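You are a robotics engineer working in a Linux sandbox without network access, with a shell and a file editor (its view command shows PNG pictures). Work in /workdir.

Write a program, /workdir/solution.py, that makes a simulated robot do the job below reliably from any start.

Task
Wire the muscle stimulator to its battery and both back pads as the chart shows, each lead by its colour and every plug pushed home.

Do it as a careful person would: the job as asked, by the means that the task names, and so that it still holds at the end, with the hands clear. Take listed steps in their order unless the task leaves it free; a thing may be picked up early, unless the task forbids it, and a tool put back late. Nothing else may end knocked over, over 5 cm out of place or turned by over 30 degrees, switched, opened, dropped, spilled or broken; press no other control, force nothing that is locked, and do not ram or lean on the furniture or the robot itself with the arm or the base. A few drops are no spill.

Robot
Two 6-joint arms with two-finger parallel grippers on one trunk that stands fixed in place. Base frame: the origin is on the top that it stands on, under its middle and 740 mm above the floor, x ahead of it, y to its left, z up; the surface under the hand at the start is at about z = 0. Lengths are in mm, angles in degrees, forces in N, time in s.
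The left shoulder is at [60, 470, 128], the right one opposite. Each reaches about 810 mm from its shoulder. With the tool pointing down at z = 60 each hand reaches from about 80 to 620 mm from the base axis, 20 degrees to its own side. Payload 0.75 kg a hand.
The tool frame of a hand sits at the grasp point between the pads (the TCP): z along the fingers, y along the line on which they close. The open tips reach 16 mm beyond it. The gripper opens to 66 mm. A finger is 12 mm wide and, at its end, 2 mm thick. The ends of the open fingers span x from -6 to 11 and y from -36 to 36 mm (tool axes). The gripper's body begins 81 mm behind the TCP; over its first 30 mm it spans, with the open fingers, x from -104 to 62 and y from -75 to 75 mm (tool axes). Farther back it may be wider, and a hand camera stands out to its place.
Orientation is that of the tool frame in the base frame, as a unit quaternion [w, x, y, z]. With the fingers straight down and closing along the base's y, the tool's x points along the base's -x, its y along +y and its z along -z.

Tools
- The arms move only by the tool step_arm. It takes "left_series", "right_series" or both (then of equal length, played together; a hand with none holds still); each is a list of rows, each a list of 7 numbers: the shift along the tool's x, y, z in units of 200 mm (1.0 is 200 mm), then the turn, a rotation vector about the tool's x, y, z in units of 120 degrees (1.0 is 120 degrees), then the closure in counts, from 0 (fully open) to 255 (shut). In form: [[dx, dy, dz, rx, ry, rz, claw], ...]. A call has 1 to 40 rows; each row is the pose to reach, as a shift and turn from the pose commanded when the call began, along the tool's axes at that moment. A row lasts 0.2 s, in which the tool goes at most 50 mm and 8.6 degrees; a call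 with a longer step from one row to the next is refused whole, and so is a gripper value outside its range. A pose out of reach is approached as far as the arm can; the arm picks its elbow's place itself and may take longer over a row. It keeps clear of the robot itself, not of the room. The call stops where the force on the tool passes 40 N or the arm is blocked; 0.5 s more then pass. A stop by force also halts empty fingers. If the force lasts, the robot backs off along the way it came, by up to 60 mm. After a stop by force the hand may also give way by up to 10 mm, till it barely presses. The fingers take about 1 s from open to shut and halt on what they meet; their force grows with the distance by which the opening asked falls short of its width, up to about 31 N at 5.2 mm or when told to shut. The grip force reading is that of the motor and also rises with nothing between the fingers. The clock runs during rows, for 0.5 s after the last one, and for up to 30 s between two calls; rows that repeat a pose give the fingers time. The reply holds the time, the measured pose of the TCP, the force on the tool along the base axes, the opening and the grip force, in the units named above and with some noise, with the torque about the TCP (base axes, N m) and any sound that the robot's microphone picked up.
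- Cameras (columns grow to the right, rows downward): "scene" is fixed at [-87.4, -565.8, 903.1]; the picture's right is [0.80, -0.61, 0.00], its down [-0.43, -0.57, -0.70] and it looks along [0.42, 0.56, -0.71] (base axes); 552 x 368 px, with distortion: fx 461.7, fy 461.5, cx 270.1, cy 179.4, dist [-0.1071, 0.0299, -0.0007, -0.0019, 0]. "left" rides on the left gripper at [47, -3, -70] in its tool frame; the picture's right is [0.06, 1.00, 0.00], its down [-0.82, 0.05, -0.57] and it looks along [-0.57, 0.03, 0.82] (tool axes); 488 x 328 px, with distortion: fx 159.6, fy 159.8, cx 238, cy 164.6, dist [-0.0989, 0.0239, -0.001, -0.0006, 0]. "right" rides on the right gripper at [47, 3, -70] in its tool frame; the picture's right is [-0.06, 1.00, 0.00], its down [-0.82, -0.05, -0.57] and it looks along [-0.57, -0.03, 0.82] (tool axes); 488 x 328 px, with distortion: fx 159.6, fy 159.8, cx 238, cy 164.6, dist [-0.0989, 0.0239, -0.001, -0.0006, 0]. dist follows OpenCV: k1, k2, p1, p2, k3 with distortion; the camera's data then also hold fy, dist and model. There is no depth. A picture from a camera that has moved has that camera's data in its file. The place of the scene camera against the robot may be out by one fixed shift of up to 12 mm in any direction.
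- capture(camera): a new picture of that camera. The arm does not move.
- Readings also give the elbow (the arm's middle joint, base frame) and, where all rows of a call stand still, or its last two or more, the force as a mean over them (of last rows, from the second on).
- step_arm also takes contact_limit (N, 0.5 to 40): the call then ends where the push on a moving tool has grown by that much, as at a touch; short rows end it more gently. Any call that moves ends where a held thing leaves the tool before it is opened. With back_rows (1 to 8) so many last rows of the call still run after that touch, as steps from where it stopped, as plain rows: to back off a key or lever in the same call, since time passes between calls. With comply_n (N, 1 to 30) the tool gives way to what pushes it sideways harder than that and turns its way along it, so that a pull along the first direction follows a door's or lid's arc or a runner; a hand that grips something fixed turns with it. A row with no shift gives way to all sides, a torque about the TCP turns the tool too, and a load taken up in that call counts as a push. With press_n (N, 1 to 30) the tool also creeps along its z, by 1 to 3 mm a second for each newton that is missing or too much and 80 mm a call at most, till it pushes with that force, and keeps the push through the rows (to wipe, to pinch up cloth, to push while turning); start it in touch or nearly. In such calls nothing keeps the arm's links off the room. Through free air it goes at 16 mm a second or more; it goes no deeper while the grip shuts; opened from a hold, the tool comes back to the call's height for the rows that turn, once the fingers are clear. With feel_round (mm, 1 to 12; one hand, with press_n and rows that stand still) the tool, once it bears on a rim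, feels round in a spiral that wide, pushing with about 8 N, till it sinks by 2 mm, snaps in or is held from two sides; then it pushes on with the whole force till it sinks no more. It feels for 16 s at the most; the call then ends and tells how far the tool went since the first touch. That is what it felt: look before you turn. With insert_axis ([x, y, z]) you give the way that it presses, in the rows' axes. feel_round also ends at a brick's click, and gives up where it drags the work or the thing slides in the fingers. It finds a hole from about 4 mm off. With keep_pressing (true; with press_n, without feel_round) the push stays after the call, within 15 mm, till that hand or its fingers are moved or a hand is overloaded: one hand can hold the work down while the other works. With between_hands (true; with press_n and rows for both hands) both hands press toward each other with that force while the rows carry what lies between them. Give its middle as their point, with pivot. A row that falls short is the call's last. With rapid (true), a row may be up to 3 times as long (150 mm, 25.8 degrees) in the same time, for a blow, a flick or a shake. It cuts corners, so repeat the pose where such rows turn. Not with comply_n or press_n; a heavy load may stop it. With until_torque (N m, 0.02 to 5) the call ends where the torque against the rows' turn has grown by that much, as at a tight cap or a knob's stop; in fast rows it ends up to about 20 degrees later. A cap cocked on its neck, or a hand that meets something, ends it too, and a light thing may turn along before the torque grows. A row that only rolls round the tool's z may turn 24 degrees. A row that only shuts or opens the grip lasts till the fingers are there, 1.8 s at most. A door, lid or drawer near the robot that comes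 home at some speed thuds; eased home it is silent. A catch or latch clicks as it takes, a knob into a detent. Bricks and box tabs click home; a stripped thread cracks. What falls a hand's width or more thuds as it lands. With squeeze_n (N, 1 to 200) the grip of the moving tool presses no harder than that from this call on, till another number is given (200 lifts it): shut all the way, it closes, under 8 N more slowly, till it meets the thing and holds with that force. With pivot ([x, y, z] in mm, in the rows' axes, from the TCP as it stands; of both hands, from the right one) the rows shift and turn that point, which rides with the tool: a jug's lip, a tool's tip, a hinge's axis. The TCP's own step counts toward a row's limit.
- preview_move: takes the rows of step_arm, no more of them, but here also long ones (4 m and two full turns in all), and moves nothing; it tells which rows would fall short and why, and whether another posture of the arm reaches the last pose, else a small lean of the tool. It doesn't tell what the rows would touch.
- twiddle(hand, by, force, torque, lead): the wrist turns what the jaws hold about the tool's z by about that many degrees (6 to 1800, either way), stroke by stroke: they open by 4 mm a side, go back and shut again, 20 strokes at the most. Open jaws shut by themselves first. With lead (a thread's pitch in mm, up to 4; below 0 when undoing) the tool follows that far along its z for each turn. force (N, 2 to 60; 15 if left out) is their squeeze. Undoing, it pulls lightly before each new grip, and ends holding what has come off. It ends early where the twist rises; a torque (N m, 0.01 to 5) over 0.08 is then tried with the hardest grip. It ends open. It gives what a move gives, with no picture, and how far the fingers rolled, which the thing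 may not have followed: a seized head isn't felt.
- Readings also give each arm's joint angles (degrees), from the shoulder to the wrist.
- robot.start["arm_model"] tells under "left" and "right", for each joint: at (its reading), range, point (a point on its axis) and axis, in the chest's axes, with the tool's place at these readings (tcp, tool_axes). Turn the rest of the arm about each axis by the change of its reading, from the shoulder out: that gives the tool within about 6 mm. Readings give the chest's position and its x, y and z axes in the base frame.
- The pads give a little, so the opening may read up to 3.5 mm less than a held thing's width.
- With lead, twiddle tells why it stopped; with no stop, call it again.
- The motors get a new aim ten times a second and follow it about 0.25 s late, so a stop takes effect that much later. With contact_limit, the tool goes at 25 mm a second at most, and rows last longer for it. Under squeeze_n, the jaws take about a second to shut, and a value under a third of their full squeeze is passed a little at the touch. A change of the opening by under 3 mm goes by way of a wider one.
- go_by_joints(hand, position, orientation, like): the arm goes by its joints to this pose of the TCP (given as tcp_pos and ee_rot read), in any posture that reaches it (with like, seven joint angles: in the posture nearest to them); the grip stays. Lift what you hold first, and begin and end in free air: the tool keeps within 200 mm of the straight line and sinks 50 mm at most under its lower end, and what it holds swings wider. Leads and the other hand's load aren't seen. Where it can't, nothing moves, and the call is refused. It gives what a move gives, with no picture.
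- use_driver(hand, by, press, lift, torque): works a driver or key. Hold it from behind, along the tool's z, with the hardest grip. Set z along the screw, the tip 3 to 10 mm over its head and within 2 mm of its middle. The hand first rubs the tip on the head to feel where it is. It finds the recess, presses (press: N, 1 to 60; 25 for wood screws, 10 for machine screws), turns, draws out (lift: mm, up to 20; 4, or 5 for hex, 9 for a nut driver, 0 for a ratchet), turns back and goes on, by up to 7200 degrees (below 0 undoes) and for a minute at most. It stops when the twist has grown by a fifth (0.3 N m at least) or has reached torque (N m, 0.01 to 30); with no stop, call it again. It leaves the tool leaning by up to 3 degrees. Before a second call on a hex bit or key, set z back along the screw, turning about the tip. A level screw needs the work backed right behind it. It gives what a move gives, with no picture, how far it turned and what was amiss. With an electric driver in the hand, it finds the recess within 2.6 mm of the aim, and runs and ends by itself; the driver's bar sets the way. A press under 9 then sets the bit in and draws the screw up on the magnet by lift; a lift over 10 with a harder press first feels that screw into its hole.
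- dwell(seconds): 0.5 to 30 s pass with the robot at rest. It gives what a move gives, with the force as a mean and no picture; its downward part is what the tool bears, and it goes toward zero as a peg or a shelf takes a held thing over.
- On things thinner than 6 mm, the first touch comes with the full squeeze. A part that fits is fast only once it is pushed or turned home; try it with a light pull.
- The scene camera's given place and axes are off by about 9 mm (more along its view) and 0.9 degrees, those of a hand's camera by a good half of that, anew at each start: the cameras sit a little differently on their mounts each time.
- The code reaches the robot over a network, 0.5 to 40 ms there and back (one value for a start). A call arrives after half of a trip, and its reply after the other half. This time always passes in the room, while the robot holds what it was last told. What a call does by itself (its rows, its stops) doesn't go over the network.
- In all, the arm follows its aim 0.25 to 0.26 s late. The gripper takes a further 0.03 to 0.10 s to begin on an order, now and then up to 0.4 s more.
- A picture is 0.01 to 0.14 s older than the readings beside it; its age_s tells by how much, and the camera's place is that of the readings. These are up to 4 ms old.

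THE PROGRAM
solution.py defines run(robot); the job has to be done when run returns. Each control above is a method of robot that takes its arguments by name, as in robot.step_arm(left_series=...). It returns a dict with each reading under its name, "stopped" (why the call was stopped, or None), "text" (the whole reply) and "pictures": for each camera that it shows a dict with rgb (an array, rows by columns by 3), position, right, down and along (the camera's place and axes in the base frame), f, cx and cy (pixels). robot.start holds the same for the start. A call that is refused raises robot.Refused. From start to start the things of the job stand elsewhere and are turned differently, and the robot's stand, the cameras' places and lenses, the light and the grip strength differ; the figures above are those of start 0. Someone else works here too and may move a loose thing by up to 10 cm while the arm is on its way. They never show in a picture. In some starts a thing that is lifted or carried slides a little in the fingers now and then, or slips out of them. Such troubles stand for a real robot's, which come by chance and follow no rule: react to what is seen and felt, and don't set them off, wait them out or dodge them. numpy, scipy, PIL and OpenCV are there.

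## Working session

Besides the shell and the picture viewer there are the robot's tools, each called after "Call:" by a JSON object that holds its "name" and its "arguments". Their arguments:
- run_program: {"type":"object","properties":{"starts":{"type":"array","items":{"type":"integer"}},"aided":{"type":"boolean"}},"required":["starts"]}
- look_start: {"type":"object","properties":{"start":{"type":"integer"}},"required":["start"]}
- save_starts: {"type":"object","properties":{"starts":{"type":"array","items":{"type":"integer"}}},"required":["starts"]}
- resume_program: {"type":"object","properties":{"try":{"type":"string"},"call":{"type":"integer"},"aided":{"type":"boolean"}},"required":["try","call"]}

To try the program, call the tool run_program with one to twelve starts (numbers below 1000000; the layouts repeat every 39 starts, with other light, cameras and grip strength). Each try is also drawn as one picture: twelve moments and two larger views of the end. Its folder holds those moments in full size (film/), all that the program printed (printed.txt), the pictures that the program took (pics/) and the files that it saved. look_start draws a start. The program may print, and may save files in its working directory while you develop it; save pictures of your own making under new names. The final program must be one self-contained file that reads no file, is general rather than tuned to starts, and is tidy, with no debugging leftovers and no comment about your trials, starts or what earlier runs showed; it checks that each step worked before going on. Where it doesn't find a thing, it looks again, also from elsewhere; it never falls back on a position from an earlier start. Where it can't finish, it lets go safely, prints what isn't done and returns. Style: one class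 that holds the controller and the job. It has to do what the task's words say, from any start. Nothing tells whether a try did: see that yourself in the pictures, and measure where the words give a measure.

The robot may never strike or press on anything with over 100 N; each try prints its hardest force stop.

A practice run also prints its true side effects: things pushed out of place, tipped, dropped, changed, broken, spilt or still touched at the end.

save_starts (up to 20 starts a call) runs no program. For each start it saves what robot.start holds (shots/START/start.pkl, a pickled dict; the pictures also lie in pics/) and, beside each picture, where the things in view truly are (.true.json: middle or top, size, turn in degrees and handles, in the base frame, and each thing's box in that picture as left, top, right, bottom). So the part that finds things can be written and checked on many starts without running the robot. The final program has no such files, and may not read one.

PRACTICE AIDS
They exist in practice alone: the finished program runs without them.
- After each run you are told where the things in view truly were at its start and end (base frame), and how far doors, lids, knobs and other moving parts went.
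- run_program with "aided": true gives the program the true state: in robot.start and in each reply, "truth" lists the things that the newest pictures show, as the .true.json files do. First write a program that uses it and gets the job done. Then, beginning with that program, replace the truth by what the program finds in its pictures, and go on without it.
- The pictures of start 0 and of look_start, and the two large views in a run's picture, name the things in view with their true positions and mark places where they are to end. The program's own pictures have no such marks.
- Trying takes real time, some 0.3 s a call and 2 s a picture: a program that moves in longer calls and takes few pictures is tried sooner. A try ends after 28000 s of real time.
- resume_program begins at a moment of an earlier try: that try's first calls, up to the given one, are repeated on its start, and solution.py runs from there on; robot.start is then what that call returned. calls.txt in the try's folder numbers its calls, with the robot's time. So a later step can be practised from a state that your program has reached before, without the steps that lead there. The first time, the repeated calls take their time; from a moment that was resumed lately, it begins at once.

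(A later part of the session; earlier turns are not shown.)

```bash
cd /workdir; cat src/d_see.py src/e_plugs.py
```

```text
    # ------------------------------------------------------------------ the cameras

    def told_camera(self, picture):
        return self.pose(picture["position"], self.frame(picture["right"], picture["down"], picture["along"]))

    @staticmethod
    def make_lens(picture):
        focus = np.array([picture["f"], picture.get("fy", picture["f"])])
        centre = np.array([picture["cx"], picture["cy"]]) - 0.5
        distortion = np.array(picture.get("dist", np.zeros(5)), float)
        rows, columns = picture["rgb"].shape[:2]
        pixels = np.dstack(np.meshgrid(np.arange(columns), np.arange(rows))).astype(float)
        matrix = np.array([[focus[0], 0, centre[0]], [0, focus[1], centre[1]], [0, 0, 1]])
        flat = cv2.undistortPointsIter(pixels.reshape(-1, 1, 2), matrix, distortion, None, None, (3, 40, 1e-6))
        rays = np.dstack([flat.reshape(rows, columns, 2), np.ones((rows, columns))])
        return Record(focus=focus, centre=centre, distortion=distortion, rays=rays, size=np.array([columns, rows]))

    def project(self, lens, camera, points):
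        local = self.within(camera, points)
        depth = np.maximum(local[..., 2], 0.3 * np.hypot(local[..., 0], local[..., 1]) + 1e-6)
        x, y = local[..., 0] / depth, local[..., 1] / depth
        k1, k2, p1, p2, k3 = lens.distortion
        r2 = x * x + y * y
        scale = 1 + r2 * (k1 + r2 * (k2 + r2 * k3))
        return np.stack([x * scale + 2 * p1 * x * y + p2 * (r2 + 2 * x * x),
                         y * scale + p1 * (r2 + 2 * y * y) + 2 * p2 * x * y], -1) * lens.focus + lens.centre

    @staticmethod
    def sample(image, pixels):
        if image.ndim == 3:
            return np.stack([Wiring.sample(image[..., k], pixels) for k in range(image.shape[2])], -1)
        return map_coordinates(image, [pixels[..., 1], pixels[..., 0]], order=1, mode="nearest")

    def camera(self, view):
        arm = view.arm
        return self.forward(arm, view.angles + arm.offset + view.drift) @ self.mount(arm)

    def pixels(self, view, points):
        return self.project(view.arm.lens, self.camera(view), points)

    def at_height(self, view, pixels, height):
        """Where the rays through these pixels meet a level plane."""
        camera = self.camera(view)
        rays = self.sample(view.arm.lens.rays, np.asarray(pixels, float)) @ camera[:3, :3].T
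        return camera[:3, 3] + rays * (height - camera[2, 3]) / np.minimum(rays[..., 2:], -1e-3)

    def flatten(self, view, image, points):
        """The image as it falls on a grid of points."""
        return cv2.remap(image, self.pixels(view, points).astype(np.float32), None, cv2.INTER_LINEAR)

    def look(self, arm):
        rgb = self.robot.capture(camera=arm.side)["pictures"][arm.side]["rgb"].astype(np.float32)
        return Record(arm=arm, rgb=rgb, grey=rgb @ np.float32([0.3, 0.59, 0.11]), width=self.width(arm),
                      angles=self.read_angles(arm), drift=arm.drift.copy(), seen=[])

    def finger_outline(self, arm, mount):
        """Pixels along the edges of the open fingers, and the outward normals there."""
        part = np.linspace(0, 1, 8)[None, :, None]
        points = FINGER_EDGES[:, :1] * (1 - part) + FINGER_EDGES[:, 1:] * part + [0, FULL_OPENING / 2, 0]
        pixels = self.project(arm.lens, mount, np.stack([points * [1, -1, 1], points[:, ::-1]]))
        along = np.gradient(pixels, axis=2)
        normals = along[..., ::-1] * [1, -1] / np.linalg.norm(along, axis=-1, keepdims=True)
        return pixels.reshape(-1, 2), normals.reshape(-1, 2)

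    def calibrate_mount(self, arm, views):
        """Finds how the camera sits from the open fingers, which stand still in all its pictures."""
        mean = np.mean([view.grey for view in views], axis=0)
        level = np.log(mean + 10)

        def contrast(shift):
            pixels, normals = self.finger_outline(arm, self.shifted(arm.told_mount, shift))
            return np.tanh(3 * (self.sample(level, pixels + 4 * normals)
                                - self.sample(level, pixels - 4 * normals))).mean()

        coarse = max(itertools.product(np.arange(-15, 16, 3.0), repeat=3), key=contrast)
        arm.mount_error[:3] = max(np.add(coarse, list(itertools.product(range(-2, 3), repeat=3))), key=contrast)
        for reach in (4.0, 2.5, 1.5):
            pixels, normals = self.finger_outline(arm, self.mount(arm))
            line = pixels[:, None] + np.arange(-reach, reach + 0.01, 0.1)[:, None] * normals[:, None]
            across = 0.7 * normals[:, None]
            rise = gaussian_filter1d(self.sample(mean, line + across) - self.sample(mean, line - across), 3)
            edge, clear = line[np.arange(len(line)), rise.argmax(1)], rise.max(1) > 6

            def errors():
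                return ((self.finger_outline(arm, self.mount(arm))[0] - edge) * normals).sum(1) * clear / 0.3

            self.fit([(arm.mount_error, 0, [6] * 3 + [0.5 * DEG] * 3)], [(errors, [arm.mount_error])])
        return np.mean(clear & (np.abs(errors()) < 3))

    # ------------------------------------------------------------------ devices and chart

    @staticmethod
    def stamp(shapes, size, half):
        """A picture of (shape, shift to the right) pairs, each of that height, on a blank."""
        half = np.array(half) * STAMP_SCALE
        rows, columns = np.indices(2 * half[::-1] + 1)
        image = np.zeros(rows.shape, np.uint8)
        for shape, shift in shapes:
            x, y, unit = columns - half[0], rows - half[1], size * STAMP_SCALE / 14
            if shape in GLYPHS:
                strokes = [np.reshape(stroke, (-1, 2)) * [unit, -unit] + half + [shift * STAMP_SCALE, 0]
                           for stroke in GLYPHS[shape]]
                cv2.polylines(image, [np.int32(np.round(16 * stroke)) for stroke in strokes],
                              False, 255, int(2.4 * unit), cv2.LINE_AA, 4)
            else:
                distance = np.hypot(x, y) if shape == "dot" else np.maximum(abs(x), abs(y))
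                image = np.uint8(255 * np.clip(7 * unit + 0.5 - distance, 0, 1))
        return image.astype(np.float32) / 255

    def make_marks(self):
        """The holes, labels and squares by which devices and chart are located."""
        marks = []

        def add(owner, socket, kind, at, ink, shapes, size, half):
            marks.append(Record(owner=owner, socket=socket, kind=kind, at=np.array([*at, 0.0]),
                                half=np.array(half), image=ink * self.stamp(shapes, size, half)))

        for socket, (owner, along, across) in SOCKETS.items():
            ink, row = -1 if owner == "stimulator" else 1, SOCKET_HEIGHT + LABEL_RISE
            add(owner, socket, "hole", (along, SOCKET_HEIGHT), -1, [("dot", 0)],
                4.6 if socket in GLYPHS else 6.2, (7, 7))
            if socket in GLYPHS:
                add(owner, socket, "label", (along, row), ink, [(socket, 0)], 13, (11, 9))
                add("chart", socket, "label", (across, CHART_LABEL_ROW), ink, [(socket, 0)], 24, (15, 18))
        for middle in OUT_LETTERS.values():
            add("battery", "OUT", "label", (middle, SOCKET_HEIGHT + LABEL_RISE), 1,
                [(letter, along - middle) for letter, along in OUT_LETTERS.items()], 12, (10, 9))
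        for at in CHART_SQUARES:
            add("chart", None, "square", at, -1, [("square", 0)], 21, (15, 16))
        return marks

    def face(self, owner, place=None):
        """The frame of a thing's front: x to the right, y up it, z out of it.

        A place is (x, y, heading) of the middle of the front's lower edge.
        """
        x, y, heading = self.places[owner] if place is None else place
        lean, foot = (CHART_LEAN, CHART_FOOT) if owner == "chart" else (0.0, TABLE)
        ahead = np.array([np.cos(heading), np.sin(heading), 0])
        up, out = np.cos(lean) * UP + np.sin(lean) * ahead, np.sin(lean) * UP - np.cos(lean) * ahead
        return self.pose([x, y, foot], np.column_stack([[ahead[1], -ahead[0], 0], up, out]))

    def socket_place(self, socket):
        """The middle of a socket's mouth, and the direction into it."""
        owner, along, _ = SOCKETS[socket]
        face = self.face(owner)
        return self.apply(face, [along, SOCKET_HEIGHT, 0]), -face[:3, 2]

    def match_mark(self, view, camera, mark, reach):
        """The pixel of a mark within reach of where it is expected, or None."""
        face, fine = self.face(mark.owner), 4
        steps = [(0, 0, 0), (.5, 0, 0), (0, .5, 0), (-.5, 0, 0), (0, -.5, 0)]
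        around = self.project(view.arm.lens, camera, self.apply(face, mark.at + steps))
        affine = (around[1:3] - around[3:]).T
        half = np.ceil(np.abs(affine) @ mark.half).astype(int)
        low = np.round(around[0]).astype(int) - half - reach
        high = low + 2 * (half + reach) + 1
        if (low.min() < 0 or (high > view.arm.lens.size).any()
                or np.linalg.svd(affine, compute_uv=False)[1] * mark.half.min() < 2.6):
            return None
        scale = fine * affine @ np.diag([1, -1]) / STAMP_SCALE

        def draw(image, shift, blur):
            origin = fine * (half + shift) + (fine - 1) / 2 - scale @ mark.half * STAMP_SCALE
            large = cv2.warpAffine(image, np.column_stack([scale, origin]), (fine * (2 * half + 1)).tolist())
            return cv2.resize(cv2.GaussianBlur(large, (0, 0), blur * fine), None,
                              fx=1 / fine, fy=1 / fine, interpolation=cv2.INTER_AREA)

        region = np.s_[low[1]:high[1], low[0]:high[0]]
        window = view.rgb[region].min(2) if mark.kind == "square" else view.grey[region]
        shift = np.zeros(2)
        inside = draw(np.ones_like(mark.image), shift, 0.1) > 0.5
        model = draw(mark.image, shift, 0.6)
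        scores = cv2.matchTemplate(window, model, cv2.TM_CCOEFF_NORMED, mask=inside.astype(np.float32))
        _, best, _, (column, row) = cv2.minMaxLoc(np.nan_to_num(scores, posinf=0, neginf=0))
        if best < 0.7:
            return None
        values = window[row:row + len(model), column:column + model.shape[1]][inside]
        for _ in range(3):
            down, right = np.gradient(model)
            basis = np.column_stack([model[inside], -right[inside], -down[inside],
                                     np.ones(len(values)), *np.nonzero(inside)])
            weights = np.linalg.lstsq(basis, values, rcond=None)[0]
            if weights[0] < 14:
                return None
            shift += 0.85 * np.clip(weights[1:3] / weights[0], -0.7, 0.7)
            model = draw(mark.image, shift, 0.6)
        if np.std(values - basis @ weights) > 0.52 * weights[0] * model[inside].std():
            return None
        return low + half + [column, row] + shift

    def match_marks(self, view, reach, owners=None):
        camera = self.camera(view)
        marks = [mark for mark in self.marks if mark.owner in (owners or self.places)
                 and not (mark.kind == "hole" and mark.socket in self.filled)]
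        found = [(mark, self.match_mark(view, camera, mark, reach)) for mark in marks]
        view.seen = [(mark, pixel) for mark, pixel in found if pixel is not None]

    def search_marks(self, view, groups, owner, distances, rows, span):
        """Seeks groups of marks on upright fronts at any of these distances.

        Gives (score, [(mark, pixel), ...], the owner's rough place) for each group's best match.
        """
        step = 2.0 if owner == "chart" else 1.0
        middle = self.camera(view)[1, 3]
        across, up = np.meshgrid(np.arange(-span, span, step), np.arange(rows[1], rows[0], -step))
        grid = np.dstack([across, up, 0 * up])
        faces = [self.face(owner, (distance, middle, 0.0)) for distance in distances]
        flats = [self.flatten(view, view.grey, self.apply(face, grid)) for face in faces]
        ripple = np.float32(np.indices(up.shape).sum(0) % 2) * 8
        results = []
        for group in groups:
            low = np.min([mark.at[:2] - mark.half for mark in group], axis=0)
            high = np.max([mark.at[:2] + mark.half for mark in group], axis=0)
            model = np.zeros(np.int32((high - low)[::-1] * STAMP_SCALE) + 2, np.float32)
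            for mark in group:
                column, row = np.int32(STAMP_SCALE * (np.abs(mark.at[:2] - [low[0], high[1]]) - mark.half))
                model[row:row + len(mark.image), column:column + mark.image.shape[1]] = mark.image
            stride = int(step * STAMP_SCALE)
            model = cv2.GaussianBlur(model, (0, 0), stride)[::stride, ::stride]
            peaks = [cv2.minMaxLoc(cv2.matchTemplate(flat + ripple, model, cv2.TM_CCOEFF_NORMED)) for flat in flats]
            best = int(np.argmax([peak[1] for peak in peaks]))
            column, row = peaks[best][3]
            origin = grid[row, column] - [low[0], high[1], 0]
            pixels = self.pixels(view, self.apply(faces[best], [origin + mark.at for mark in group]))
            place = np.r_[self.apply(faces[best], origin * [1, 0, 0])[:2], 0.0]
            results.append((peaks[best][1], list(zip(group, pixels)), place))
        return results

    def search_devices(self, view):
        """Recognises sockets anywhere in a picture; gives the rough places of their devices."""
        groups = [[mark for mark in self.marks if mark.socket == socket and mark.owner != "chart"
                   and not (mark.kind == "hole" and socket in self.filled)]
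                  for socket in SOCKETS if socket != "POWER"]
        back = self.camera(view)[0, 3]
        distances = back + np.geomspace(max(300 - back, 70), max(460 - back, 120), 7)
        view.seen, rough = [], []
        for score, pairs, place in sorted(self.search_marks(view, groups, "battery", distances, (0, 115), 240),
                                          key=lambda result: -result[0]):
            taken = any(np.linalg.norm(pixel - other) < 6 for _, pixel in pairs for _, other in view.seen)
            if score > (0.78 if len(pairs) > 1 else 0.86) and not taken:
                view.seen += pairs
                rough.append((pairs[0][0].owner, place))
        return rough

    def search_chart(self, view):
        group = [mark for mark in self.marks if mark.owner == "chart" and mark.socket in ("1", "2", "3", "4")]
        score, pairs, place = self.search_marks(view, [group], "chart", (470, 510, 550, 590), (170, 290), 330)[0]
        view.seen += pairs if score > 0.75 else []
        return [("chart", place)] if score > 0.75 else []

    def mark_errors(self, view):
        faces = {owner: self.face(owner) for owner in {mark.owner for mark, _ in view.seen}}
        points = [self.apply(faces[mark.owner], mark.at) for mark, _ in view.seen]
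        return self.pixels(view, points) - [pixel for _, pixel in view.seen]

    def adjust(self, views, unknowns, spread, rounds=5):
        """Fits the unknowns, and each view's drift, to the marks seen in the views."""
        views = [view for view in views if view.seen]
        terms = [(lambda view=view: self.mark_errors(view).ravel() / spread,
                  [view.drift, view.arm.offset, view.arm.mount_error,
                   *(self.places[owner] for owner in {mark.owner for mark, _ in view.seen})]) for view in views]
        self.fit(unknowns + [(view.drift, 0, 0.15 * DEG) for view in views], terms, rounds)

    def calibrate(self, views):
        """Finds the joints' offsets and the places of devices and chart from these pictures."""
        def adopt(sightings):
            for owner in {owner for owner, _ in sightings}:
                self.places[owner] = np.median([place for name, place in sightings if name == owner], axis=0)

        def refine(spread):
            places = [(place, place.copy() * [1, 1, 0], [50, 50, 0.2]) for place in self.places.values()]
            self.adjust(views, of_arms + places, spread)

        of_arms = [(arm.offset, 0, np.array([1.5, 1.5, 1.5, 4, 4, 4]) * DEG) for arm in self.arms]
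        of_arms += [(arm.mount_error, arm.mount_error.copy(), [0.3] * 3 + [0.2 * DEG] * 3) for arm in self.arms]
        adopt([sighting for view in views for sighting in self.search_devices(view)])
        for spread in (8, 2, 0.7):
            refine(spread)
        adopt([sighting for view in views for sighting in self.search_chart(view)])
        refine(1.5)
        for reach, spread in ((5, 0.4), (3, 0.12)):
            for view in views:
                self.match_marks(view, reach)
            refine(spread)
        good = [mark.owner for view in views if view.seen
                for (mark, _), error in zip(view.seen, self.mark_errors(view)) if np.linalg.norm(error) < 0.5]
        return all(good.count(owner) >= 6 for owner in [*DEVICES, "chart"])

    def station(self, arm, x, y, z, heading=0, pitch=0, roll=0):
        """A pose that is given for the left hand, and mirrored for the right."""
        return self.pose([x, arm.sign * y, z], self.attitude(arm.sign * heading, pitch, arm.sign * roll))

    def look_from(self, stations):
        """Pictures by both hands from pairs of stations."""
        views = []
        for pair in stations:
            self.send([self.plan(arm, [self.station(arm, *values)]) for arm, values in zip(self.arms, pair)], 2)
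            views += [self.look(arm) for arm in self.arms]
        return views

    def survey(self):
        for arm in self.arms:
            self.anchor(arm)
        stations = [(300, 330, 150, -10, 42, 0), (265, 290, 85, 0, 8, 0), (290, 200, 140, -30, 40, 8),
                    (290, 60, 135, 10, 45, -5), (270, 40, 85, 0, 12, -22), (260, 150, 100, 25, 20, 10)]
        views = self.look_from(zip(stations, stations[3:] + stations[:3]))
        for arm in self.arms:
            self.calibrate_mount(arm, [view for view in views if view.arm is arm])
        self.calibrate(views)
        return views

    # ------------------------------------------------------------------ seeing the plugs

    @staticmethod
    def fingers(opening):
        return (FINGER_CORNERS + [0, opening / 2, 0]) * [[[1, 1, 1]], [[1, -1, 1]]]

    def open_pixels(self, view):
        """1 where the fingers leave the view free, else 0."""
        mask = np.ones(view.grey.shape, np.uint8)
        for finger in self.project(view.arm.lens, self.mount(view.arm), self.fingers(view.width)):
            corner = view.arm.lens.size * [finger[:, 0].mean() > view.arm.lens.centre[0], 1]
            cv2.fillConvexPoly(mask, cv2.convexHull(np.int32(np.round([*finger, corner]))), 0)
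        return cv2.erode(mask, np.ones((5, 5), np.uint8)).astype(np.float32)

    def on_bench(self, points):
        """Whether points lie on the part of the table between the arms' bases and the devices."""
        x, y = points[..., 0], points[..., 1]
        free = (x > 50) & (x < self.places["chart"][0] - 100) & (np.hypot(x - 30, abs(y) - 470) > 110)
        for owner, (half_width, _, _) in DEVICES.items():
            local = self.within(self.face(owner), points)
            free &= (local[..., 2] > 4) | (abs(local[..., 0]) > half_width + 4)
        return free

    def table_grid(self, view, height, step):
        """Points at that height round the camera, and which of them show the bench."""
        camera = self.camera(view)
        reach = 1.6 * (camera[2, 3] - height)
        x, y = np.mgrid[max(camera[0, 3] - reach, 40):min(camera[0, 3] + reach, 480):step,
                        camera[1, 3] - reach:camera[1, 3] + reach:step]
        grid = np.dstack([x, y, np.full_like(x, height)])
        near = np.hypot(x - camera[0, 3], y - camera[1, 3]) < reach
        return grid, near & self.on_bench(grid) & (self.flatten(view, view.open, grid) > 0.99)

    def read_tints(self, view):
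        """Gives each pixel its share, from 0 to 1, of each lead's colour."""
        view.open = self.open_pixels(view)
        level = np.log(cv2.GaussianBlur(view.rgb, (0, 0), 0.6) + 6)
        grid, shown = self.table_grid(view, TABLE, 6.0)
        samples = self.flatten(view, level, grid)[shown] if shown.sum() > 60 else level[view.open > 0]
        view.level = level = level - np.median(samples, axis=0)
        tint = level[..., [0, 2]] - level[..., 1:2]
        view.shares = {}
        for colour, own in TINTS.items():
            size = np.hypot(*own)
            along, across = tint @ own / size, abs(tint @ [-own[1], own[0]]) / size
            view.shares[colour] = np.float32(np.clip(1.6 * along / size - 0.3, 0, 1)
                                             * np.clip(2.5 - across / (0.04 + 0.2 * abs(along)), 0, 1))
        disc = cv2.getStructuringElement(cv2.MORPH_ELLIPSE, (9, 9))
        shine = cv2.morphologyEx(level.min(2), cv2.MORPH_TOPHAT, disc) > 0.15
        shine &= level.max(2) > 0.2
        for share in view.shares.values():
            share[shine] = cv2.morphologyEx(share, cv2.MORPH_CLOSE, disc)[shine]
        coloured = cv2.dilate(np.linalg.norm(tint - TINTS["black"], axis=2), np.ones((3, 3), np.uint8))
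        view.shares["black"] = np.float32(
            np.clip((level[..., 0] - 1.22 * level[..., 2] - 0.1) / 0.22, 0, 1)
            * np.clip(0.6 - level[..., 2] / 0.3, 0, 1) * np.clip((0.6 - coloured) / 0.15, 0, 1))

    def plug_pose(self, state):
        """The pose of a plug from its (x, y, z, heading, rise)."""
        return self.pose(state[:3], self.turn(UP * state[3]) @ self.turn([0, -state[4], 0]))

    def outline_depth(self, lens, camera, pose, pixels):
        """How many pixels deep each pixel lies within the outline of each part of a plug."""
        depths = []
        for points in PLUG_PARTS:
            part = self.project(lens, camera, self.apply(pose, points))
            hull = part[cv2.convexHull(np.float32(part), returnPoints=False).ravel()]
            along = np.roll(hull, -1, 0) - hull
            normals = along[:, ::-1] * [-1, 1] / (np.linalg.norm(along, axis=1, keepdims=True) + 1e-9)
            depths.append((normals @ pixels.T - (hull * normals).sum(1, keepdims=True)).min(0))
        return np.array(depths)

    def fit_outline(self, view, colour, place, guesses, spread):
        """Fits a plug's outline to a colour, from the best of these states; place(state) is its pose.

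        Gives the state, and a score that is 1 for a plug that is seen whole and alone.
        """
        lens, camera, share = view.arm.lens, self.camera(view), view.shares[colour]
        scale = lens.focus[0] / max(self.within(camera, place(guesses[0])[:3, 3])[2], 30)

        def surroundings(states, margin, stride):
            corners = np.vstack([self.project(lens, camera, self.apply(place(state), np.vstack(PLUG_PARTS)))
                                 for state in states])
            low = np.clip(corners.min(0) - margin, 0, lens.size).astype(int)
            high = np.clip(corners.max(0) + margin, 0, lens.size).astype(int)
            pixels = np.mgrid[low[0]:high[0]:stride, low[1]:high[1]:stride].reshape(2, -1).T
            pixels = pixels[view.open[pixels[:, 1], pixels[:, 0]] > 0]
            return pixels, share[pixels[:, 1], pixels[:, 0]]

        def errors(state, blur):
            depth = self.outline_depth(lens, camera, place(state), pixels).max(0)
            return (strength[0] * (1 + np.tanh((depth - 0.1) / blur)) / 2 - values) / 0.3

        strength, stride = np.ones(1), max(int(1.5 * scale), 1)
        pixels, values = surroundings(guesses, 3, stride)
        start = np.array(min(guesses, key=lambda guess: np.square(errors(guess, 1 + scale)).sum()), float)
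        state = start.copy()
        for blur, stride in ((1 + scale, stride), (1.1, 1)):
            pixels, values = surroundings([state], 3 + 2 * blur, stride)
            self.fit([(state, start, spread), (strength, 1, 0.3)],
                     [(lambda: errors(state, blur), [state, strength])], 4)
        depths = self.outline_depth(lens, camera, place(state), pixels)
        front, back = self.project(lens, camera, self.apply(place(state), [(10, 0, 0), (-10, 0, 0)]))
        aside = abs((pixels - back) @ ((front - back)[::-1] * [1, -1]))
        barrel, outer = depths[0] > 1, depths.max(0)
        tail, rim = (depths[0] < -1) & (outer > 0.5), (outer < -1.5) & (outer > -4)
        if barrel.sum() < 200 * scale ** 2 or tail.sum() < 3 or rim.sum() < 20:
            return state, 0.0
        middle = aside < 0.5 * aside[barrel].max()
        nose = rim & middle & ((pixels - front) @ (front - back) > 0)
        disc = cv2.getStructuringElement(cv2.MORPH_ELLIPSE, (2 * int(4.5 * scale + 0.5) + 1,) * 2)
        bulk = 0.3 * values + 0.7 * cv2.morphologyEx(share, cv2.MORPH_OPEN, disc)[pixels[:, 1], pixels[:, 0]]
        spill = max(1.8 * bulk[rim].mean(), bulk[nose].sum() / (nose.sum() + 1))
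        return state, 0.8 * values[barrel & ~middle].mean() + 0.2 * values[tail].mean() - spill

    def fit_lying(self, view, colour, near, headings):
        guesses = [[*(near[:2] + along * self.ahead(heading)[:2]), TABLE + PLUG_RADIUS, heading, 0]
                   for heading in headings for along in (0, 6, -6)]
        return self.fit_outline(view, colour, self.plug_pose, guesses, [10, 10, 0.05, 0.5, 0.002])

    def find_plugs(self, view, colours):
        """The loose plugs of these colours that a picture shows on the table."""
        self.read_tints(view)
        grid, shown = self.table_grid(view, TABLE + PLUG_RADIUS, 2.0)
        pixels = self.pixels(view, grid).astype(np.float32)
        eye = self.camera(view)[:3, 3]
        plugs = []
        for colour in colours:
            flat = cv2.remap(view.shares[colour] * view.open, pixels, None, cv2.INTER_LINEAR)
            thick = cv2.GaussianBlur(flat, (0, 0), 2.5) - 0.8 * cv2.GaussianBlur(flat, (0, 0), 12)
            peaks = shown & (thick > 0.35) & (thick == cv2.dilate(thick, np.ones((17, 17), np.uint8)))
            found = []
            for middle in grid[peaks][np.argsort(-thick[peaks])[:4]]:
                fits = [self.fit_lying(view, colour, middle, np.arange(-170, 180, 20) * DEG)]
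                if fits[0][1] < 0.7:
                    state = fits[0][0]
                    fits.append(self.fit_lying(view, colour, state, state[3] + np.arange(160, 201, 10) * DEG))
                state, score = max(fits, key=lambda fit: fit[1])
                score -= 0.25 * (not self.places["right pad"][1] - 160 < state[1] < self.places["left pad"][1] + 200)
                if score > 0.4 and all(np.linalg.norm(state[:3] - other.place) > 15 for other in found):
                    found.append(Record(colour=colour, place=state[:3], heading=state[3], score=score,
                                        range=np.linalg.norm(state[:3] - eye)))
            plugs += found
        return plugs
```

```bash
cd /workdir; cat src/f_hand.py
```

```text
    # ------------------------------------------------------------------ choosing poses

    def clearance(self, pose, opening, spare=None):
        """How far the hand stays from devices, chart, trunk and the plugs in all sockets but one."""
        fingers = self.fingers(opening)
        part = np.linspace(0, 1, 12)[:, None, None, None]
        points = self.apply(pose, np.vstack([(part * fingers + (1 - part) * fingers[:, :1]).reshape(-1, 3), BODY]))
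        gaps = [self.within(self.face("chart"), points)[:, 2], np.hypot(points[:, 0], points[:, 1]) - TRUNK_RADIUS]
        for owner, (half_width, height, hump) in DEVICES.items():
            across, up, out = self.within(self.face(owner), points).T
            gaps.append(np.max([abs(across) - half_width, up - height - np.clip(-out - 15, 0, hump), out], axis=0))
        for socket in self.filled - {spare}:
            mouth, inward = self.socket_place(socket)
            nearest = mouth - np.outer(np.clip((mouth - points) @ inward, 0, 30), inward)
            gaps.append(np.linalg.norm(points - nearest, axis=1) - PLUG_RADIUS)
        return np.min(gaps)

    def reaches(self, arm, pose):
        wrist = self.apply(pose, [0, 0, -HAND_LENGTH])
        return np.linalg.norm(wrist - arm.points[1]) < ARM_REACH and self.inverse(arm, pose) is not None

    def allowed(self, arm, pose):
        """Asks the robot whether it could take a pose near its own base."""
        if np.linalg.norm(pose[:2, 3] - arm.points[0, :2]) > 300:
            return True
        rows = self.rows(arm, [self.command_for(arm, self.inverse(arm, pose))])
        try:
            return "every row is in reach" in self.robot.preview_move(**{arm.side + "_series": rows})["text"]
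        except self.robot.Refused:
            return False

    def grasp_pose(self, plug, way):
        """The tool's pose round a lying plug, with the fingertips just over the table."""
        rotation = self.attitude(plug.heading / DEG + way.flip, way.pitch, way.roll)
        lowest = (self.fingers(2 * PLUG_RADIUS) @ rotation[2]).min()
        depth = (PLUG_RADIUS + lowest - TIP_GAP) / rotation[2, 2]
        return self.pose([*plug.place[:2], TABLE + PLUG_RADIUS] - rotation @ [0.5, 0, depth], rotation)

    def choose_grasp(self, arms, plug, flips):
        """The easiest way for one of these arms to take a plug, or None."""
        ways = []
        for flip, pitch, roll in itertools.product(flips, (15, 8, 22, 35, -10), (0, 8, -8, 16, -16, 25, -25)):
            way = Record(flip=flip, pitch=pitch, roll=roll, opening=GRIP_OPENING - abs(roll) / 6)
            pose = self.grasp_pose(plug, way)
            above = self.shifted(pose, -HOVER * pose[:3, 2])
            gap = min(self.clearance(step, way.opening) for step in [pose, *self.between(pose, above, 30, 10)])
            cost = abs(roll) + 1.5 * abs(pitch - GRIP_PITCH) + flip / 4 + 8 * max(4 - gap, 0)
            ways += [(cost + np.linalg.norm(plug.place - arm.points[1]) / 20, arm, way, pose, above)
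                     for arm in arms if gap > -4 and (0 < pitch < 25 or len(flips) > 1)]
        for _, arm, way, pose, above in sorted(ways, key=lambda entry: entry[0]):
            if self.reaches(arm, pose) and self.reaches(arm, above) and self.allowed(arm, pose):
                return Record(arm=arm, **vars(way))
        return None

    def slack(self, socket):
        """How far a socket can give way before its device stands against the batten."""
        return max(self.places["chart"][0] - CHART_SETBACK - self.socket_place(socket)[0][0], 0)

    def seat(self, socket, back=0.0, roll=0.0):
        """The pose of a plug that stands so far out of its home in a socket."""
        mouth, inward = self.socket_place(socket)
        rotation = np.column_stack([inward, np.cross(UP, inward), UP]) @ self.turn([roll * DEG, 0, 0])
        return self.pose(mouth - (HALF_BARREL + back) * inward, rotation)

    def usual_grip(self):
        """A well held plug's pose in the tool frame."""
        return self.pose([0.5, 0, 11], self.attitude(0, GRIP_PITCH).T)

    def roll_for(self, arm, socket):
        """The least lean to its own side (degrees) with which an arm serves a socket, or None."""
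        for roll in -arm.sign * np.arange(0, 25, 4):
            if self.reaches(arm, self.seat(socket, -self.slack(socket) - 10, roll) @ np.linalg.inv(self.usual_grip())):
                return roll
        return None

    # ------------------------------------------------------------------ taking and laying down

    def rise(self, arm):
        """Draws the hand back along its fingers, then up to where it passes over everything."""
        for _ in range(2):
            pose = self.tool(arm)
            missing = TRAVEL_HEIGHT - pose[2, 3]
            if missing > 12:
                clear = self.shifted(pose, -min(missing, HOVER) * pose[:3, 2])
                clear = clear if self.reaches(arm, clear) else self.shifted(pose, missing / 2 * UP)
                self.move(arm, clear, self.shifted(clear, (TRAVEL_HEIGHT - clear[2, 3]) * UP), step=20, free=False)
        if not arm.command_known:
            self.anchor(arm)

    def park(self, arm):
        rest = self.station(arm, *REST)
        if np.linalg.norm(self.tool(arm)[:3, 3] - rest[:3, 3]) > 20:
            self.rise(arm)
            self.move(arm, rest)

    def go(self, arm, goal):
        """Takes a hand to a pose by a way over everything, with the other arm out of the way."""
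        self.park(self.right if arm is self.left else self.left)
        change = self.difference(self.tool(arm), goal)
        if np.linalg.norm(change[:2]) < 25 and np.linalg.norm(change[3:]) < 20 * DEG:
            arrived = self.move(arm, goal, step=20)
        else:
            self.rise(arm)
            over = self.shifted(goal, max(TRAVEL_HEIGHT - goal[2, 3], 0) * UP)
            arrived = self.move(arm, over, goal, step=25 if arm.held else 35)
        if not arrived:
            raise self.Setback(f"the {arm.side} hand was stopped on its way")

    def settle(self, arm, goal, point, tolerance, tries=6):
        """Moves until a point of the tool is at its goal within the tolerance along each tool axis."""
        for _ in range(tries):
            if not self.move(arm, goal, step=12):
                raise self.Setback(f"the {arm.side} hand was stopped near its goal")
            if (abs(self.within(goal, self.apply(self.tool(arm), point)) - point) < tolerance).all():
                return

    def sight(self, arm, plug, reach):
        """Looks for a plug near where it was last seen."""
        near = [other for other in self.note_plugs(self.look(arm), [plug.colour])
                if np.linalg.norm(other.place - plug.place) < reach]
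        return max(near, key=lambda other: other.score, default=None)

    def take(self, plug, way):
        """Picks a plug up from the table."""
        arm, goal = way.arm, self.grasp_pose(plug, way)
        arm.opening = way.opening
        self.go(arm, self.shifted(goal, goal[:3, :3] @ [-16, 0, -HOVER]))
        seen = self.sight(arm, plug, 30)
        if seen is None:
            self.plugs = [other for other in self.plugs if other is not plug]
            raise self.Setback(f"the {plug.colour} plug is not where it was seen")
        turned = np.cos(seen.heading - plug.heading) < np.cos(15 * DEG)
        if turned or np.linalg.norm(seen.place - plug.place) > 10:
            raise self.Setback(f"the {plug.colour} plug has moved")
        goal = self.grasp_pose(seen, way)
        self.settle(arm, self.shifted(goal, -24 * goal[:3, 2]), [0, 0, 12], [2, 1.5, 3], 3)
        seen = self.sight(arm, seen, 6) or seen
        goal = self.grasp_pose(seen, way)
        self.settle(arm, self.shifted(goal, -8 * goal[:3, 2]), [0, 0, 12], [1.3, 1.3, 1], 3)
        self.move(arm, goal, step=5, free=False)
        high = self.tool(arm)[2, 3] - goal[2, 3]
        if high > 0.8:
            self.move(arm, self.shifted(goal, -min(high, 3) * UP), step=5, free=False)
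        self.set_opening(arm, 0)
        lying, beside = self.within(self.tool(arm) @ self.pose(0, self.attitude()),
                                    [seen.place, seen.place + self.ahead(seen.heading + np.pi / 2)])
        lying += (beside - lying) * lying[1] / (lying[1] - beside[1])
        state = [lying[0], 0, lying[2] - GRIP_SINK, way.flip * DEG, way.pitch * DEG * (1 if way.flip else -1)]
        arm.held = Record(colour=plug.colour, state=np.array(state))
        self.plugs = [other for other in self.plugs if other.colour != plug.colour
                      or (np.linalg.norm(other.place - seen.place) > 15 and other.score > 0.6)]
        self.rise(arm)
        self.check_grip(self.look(arm))

    def grip(self, state):
        """A held plug's pose in the tool frame."""
        return self.pose(0, self.attitude()) @ self.plug_pose(state)

    def check_grip(self, view):
        """Measures how the plug sits in the fingers now."""
        arm, held = view.arm, view.arm.held
        if view.width < 11:
            raise self.Setback(f"the {held.colour} plug is not in the fingers")
        self.read_tints(view)
        view.open[:] = 1
        tool = self.camera(view) @ np.linalg.inv(self.mount(arm))
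        guesses = [held.state + [along, 0, 0, 0, 0] for along in (0, -4, 4, -8, 8)]
        state, score = self.fit_outline(view, held.colour, lambda state: tool @ self.grip(state), guesses,
                                        [2, 0.05, 0.005, 0.01 * DEG, 0.01 * DEG])
        if score < 0.3:
            raise self.Setback(f"the {held.colour} plug does not sit well in the fingers")
        held.state = state

    def lay(self, arm, place, heading):
        """Lays the held plug on the table and lets go."""
        grip = self.grip(arm.held.state)
        goal = self.plug_pose([*place[:2], TABLE + PLUG_RADIUS + 1, heading, 0]) @ np.linalg.inv(grip)
        goal[2, 3] += max(TABLE + TIP_GAP - self.apply(goal, self.fingers(GRIP_OPENING))[..., 2].min(), 0)
        self.go(arm, self.shifted(goal, 20 * UP))
        self.move(arm, goal, step=7, free=False)
        self.let_go(arm)

    def let_go(self, arm):
        """Opens the fingers, draws back, and notes where the plug has come to lie."""
        colour, arm.held = arm.held.colour, None
        self.set_opening(arm, GRIP_OPENING)
        self.rise(arm)
        self.set_opening(arm, FULL_OPENING)
        self.note_plugs(self.look(arm), [colour])

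    def lay_near(self, arm, across):
        """Lays the held plug on the clearest spot at about that y."""
        middle = np.array([self.places["chart"][0] - CHART_SETBACK - 145, across])
        self.go(arm, self.pose([middle[0] + 10, across + 50 * arm.sign, 170], self.attitude(0, 8)))
        view = self.look(arm)
        self.check_grip(view)
        self.read_tints(view)
        grid, shown = self.table_grid(view, TABLE + 2, 3.0)
        others = sum(share for colour, share in view.shares.items() if colour != arm.held.colour)
        room = 3 * cv2.distanceTransform(np.uint8(shown & (self.flatten(view, others, grid) < 0.3)), cv2.DIST_L2, 5)
        merit = np.minimum(room, 28) - np.abs(grid[..., :2] - middle) @ [0.04, 0.12]
        heading = -20 * DEG * arm.sign
        for place in grid.reshape(-1, 3)[np.argsort(-merit.ravel())[:1500:5]]:
            goal = self.plug_pose([*place + 6 * UP, heading, 0]) @ np.linalg.inv(self.grip(arm.held.state))
            if self.reaches(arm, self.shifted(goal, 40 * UP)) and self.clearance(goal, GRIP_OPENING) > 15:
                return self.lay(arm, place, heading)
        raise self.Setback(f"no room to lay the {arm.held.colour} plug down")

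    # ------------------------------------------------------------------ plugging in

    def tip(self, arm):
        """The place of the held plug's tip."""
        length = HALF_BARREL + PIN_LENGTH[arm.held.colour]
        return self.apply(self.tool(arm) @ self.grip(arm.held.state), [length, 0, 0])

    def line_up(self, arm, socket, roll, gap, aim=0.0):
        """Holds the pin's tip that far before a socket, the more exactly the nearer it is."""
        grip, pin = self.grip(arm.held.state), PIN_LENGTH[arm.held.colour]
        goal = self.shifted(self.seat(socket, pin + gap, roll) @ np.linalg.inv(grip), aim)
        if self.inverse(arm, goal) is None:
            raise self.Setback(f"socket {socket} is out of reach")
        if np.linalg.norm(self.difference(self.tool(arm), goal)[1:3]) > 20:
            self.go(arm, goal)
        tolerance = (0.6 + gap / 12) * np.array([2, 1, 1])
        self.settle(arm, goal, self.apply(grip, [HALF_BARREL + pin, 0, 0]), tolerance)

    def follow_socket(self, arm, socket):
        """Sights the socket between the fingers. False if it is not where it was."""
        view, owner = self.look(arm), SOCKETS[socket][0]
        self.check_grip(view)
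        self.match_marks(view, 6, [owner])
        own = [mark.socket == socket for mark, _ in view.seen]
        if not any(own) or np.abs(self.mark_errors(view)[own]).max(1).min() > 3.5:
            return False
        place = self.places[owner]
        self.adjust([view], [(place, place.copy(), [0.7, 0.7, 0.2 * DEG])], 0.2)
        arm.drift = view.drift.copy()
        return True

    def push(self, arm, socket, roll, aim, touch):
        """Feeds the pin into a socket until it snaps home or goes no farther. True if it is in the hole.

        The joints are soft, so what the plug falls short of each step is kept as a force along its axis;
        till the pin has entered, that force stays under touch. A loose device slides back and squares up
        against the batten; the hand turns with it.
        """
        pin = PIN_LENGTH[arm.held.colour]
        from_tip = np.linalg.inv(self.grip(arm.held.state) @ self.pose([HALF_BARREL + pin, 0, 0], np.eye(3)))
        mouth, inward = self.socket_place(socket)
        place, slack = self.places[SOCKETS[socket][0]], self.slack(socket)
        line, point = mouth + aim, self.tip(arm)
        force, heading, entered, self.snapped = 0.0, place[2], False, False
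        for _ in range(70):
            depth = (point - mouth) @ inward
            if not entered and depth > ENTRY_DEPTH + (slack if force > 2 else 0):
                entered, line = True, point
            if force > (PUSH_FORCE if entered else touch) or depth > pin + slack + 8:
                break
            heading = place[2] * np.clip(1 - (depth - pin + 4) / (slack + 2), 0, 1)
            ahead = self.ahead(heading)
            aside = point - line - (point - line) @ inward * inward
            goal = self.pose(point - aside * (0.3 if entered else 1) + (2.5 if force < 5 else 1.5) * ahead,
                             self.turn(heading * UP) @ self.turn([roll * DEG, 0, 0]))
            going = self.exert(arm, goal @ from_tip, point, force * ahead)
            moved, point = (self.tip(arm) - point) @ ahead, self.tip(arm)
            if self.snapped or not going or self.width(arm) < 11:
                break
            give = 1000 * (np.square(self.levers(arm, point) @ ahead) / STIFFNESS).sum()
            force = max(force + np.clip((2.5 - moved) / give * min(1 + force / 2, 2.2), -2, 1.2), 0)
        self.exert(arm, self.tool(arm), point, np.zeros(3))
        if self.snapped or (entered and (point - mouth) @ inward > pin):
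            hole = point - (pin if self.snapped else pin - 5) * self.ahead(heading)
            place[:] = *(hole + SOCKETS[socket][1] * self.ahead(heading + np.pi / 2))[:2], heading
        return self.snapped or (entered and (self.tip(arm) - mouth) @ inward > ENTRY_DEPTH)

    def push_again(self, arm, socket, roll, gap):
        """Takes a plug that sticks in its socket afresh, squarely, and pushes it on."""
        grip = self.usual_grip()
        self.settle(arm, self.seat(socket, gap, roll) @ np.linalg.inv(grip), grip[:3, 3], [1.5, 0.8, 0.8])
        self.set_opening(arm, 0)
        arm.held = Record(colour=self.wiring[socket], state=np.array([-0.5, 0, -11, 0, -GRIP_PITCH * DEG]))
        self.push(arm, socket, roll, 0.0, PUSH_FORCE)

    def approach(self, arm, socket, gaps):
        """Brings the pin up to a socket, sighting it at each gap. Gives the hand's lean."""
        for _ in range(3):
            roll = self.roll_for(arm, socket)
            if roll is None:
                raise self.Setback(f"socket {socket} is out of reach")
            if self.clearance(self.seat(socket, 2, roll) @ np.linalg.inv(self.grip(arm.held.state)), 16) < 0:
                raise self.Setback(f"the {arm.held.colour} plug sits askew in the fingers")
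            for gap in gaps:
                self.line_up(arm, socket, roll, gap)
                if not self.follow_socket(arm, socket) and gap > 10:
                    break
            else:
                return roll
            self.find_device(arm, socket)
            gaps = (40, 18, 9)
        raise self.Setback(f"socket {socket} is not to be seen between the fingers")

    def plug_in(self, arm, socket):
        """Puts the held plug into a socket and lets go of it there."""
        gaps, lift = (40, 18, 9), 0.0
        for count, (left, up) in enumerate(AIMS):
            roll = self.approach(arm, socket, gaps)
            mouth, inward = self.socket_place(socket)
            aim = left * np.cross(UP, inward) + (up + lift) * UP
            self.line_up(arm, socket, roll, 4, aim)
            if self.push(arm, socket, roll, aim, 2.5 if self.slack(socket) > 4 and count < 3 else 4.5):
                self.filled.add(socket)
                return self.leave_plug(arm)
            # The camera looks down at the pin: one that meets the front early is lower than it seemed.
            depth = (self.tip(arm) - mouth) @ inward
            gaps, lift = (14,), (lift - 0.6 * np.clip(depth, -4, 4)) / 2
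            self.move(arm, self.shifted(self.tool(arm), -8 * inward), step=4, free=False)
            if not arm.command_known:
                self.line_up(arm, socket, roll, 40)
                self.anchor(arm)
        raise self.Setback(f"the {arm.held.colour} plug did not go into socket {socket}")

    def leave_plug(self, arm):
        arm.held = None
        self.set_opening(arm, GRIP_OPENING)
        self.rise(arm)
```

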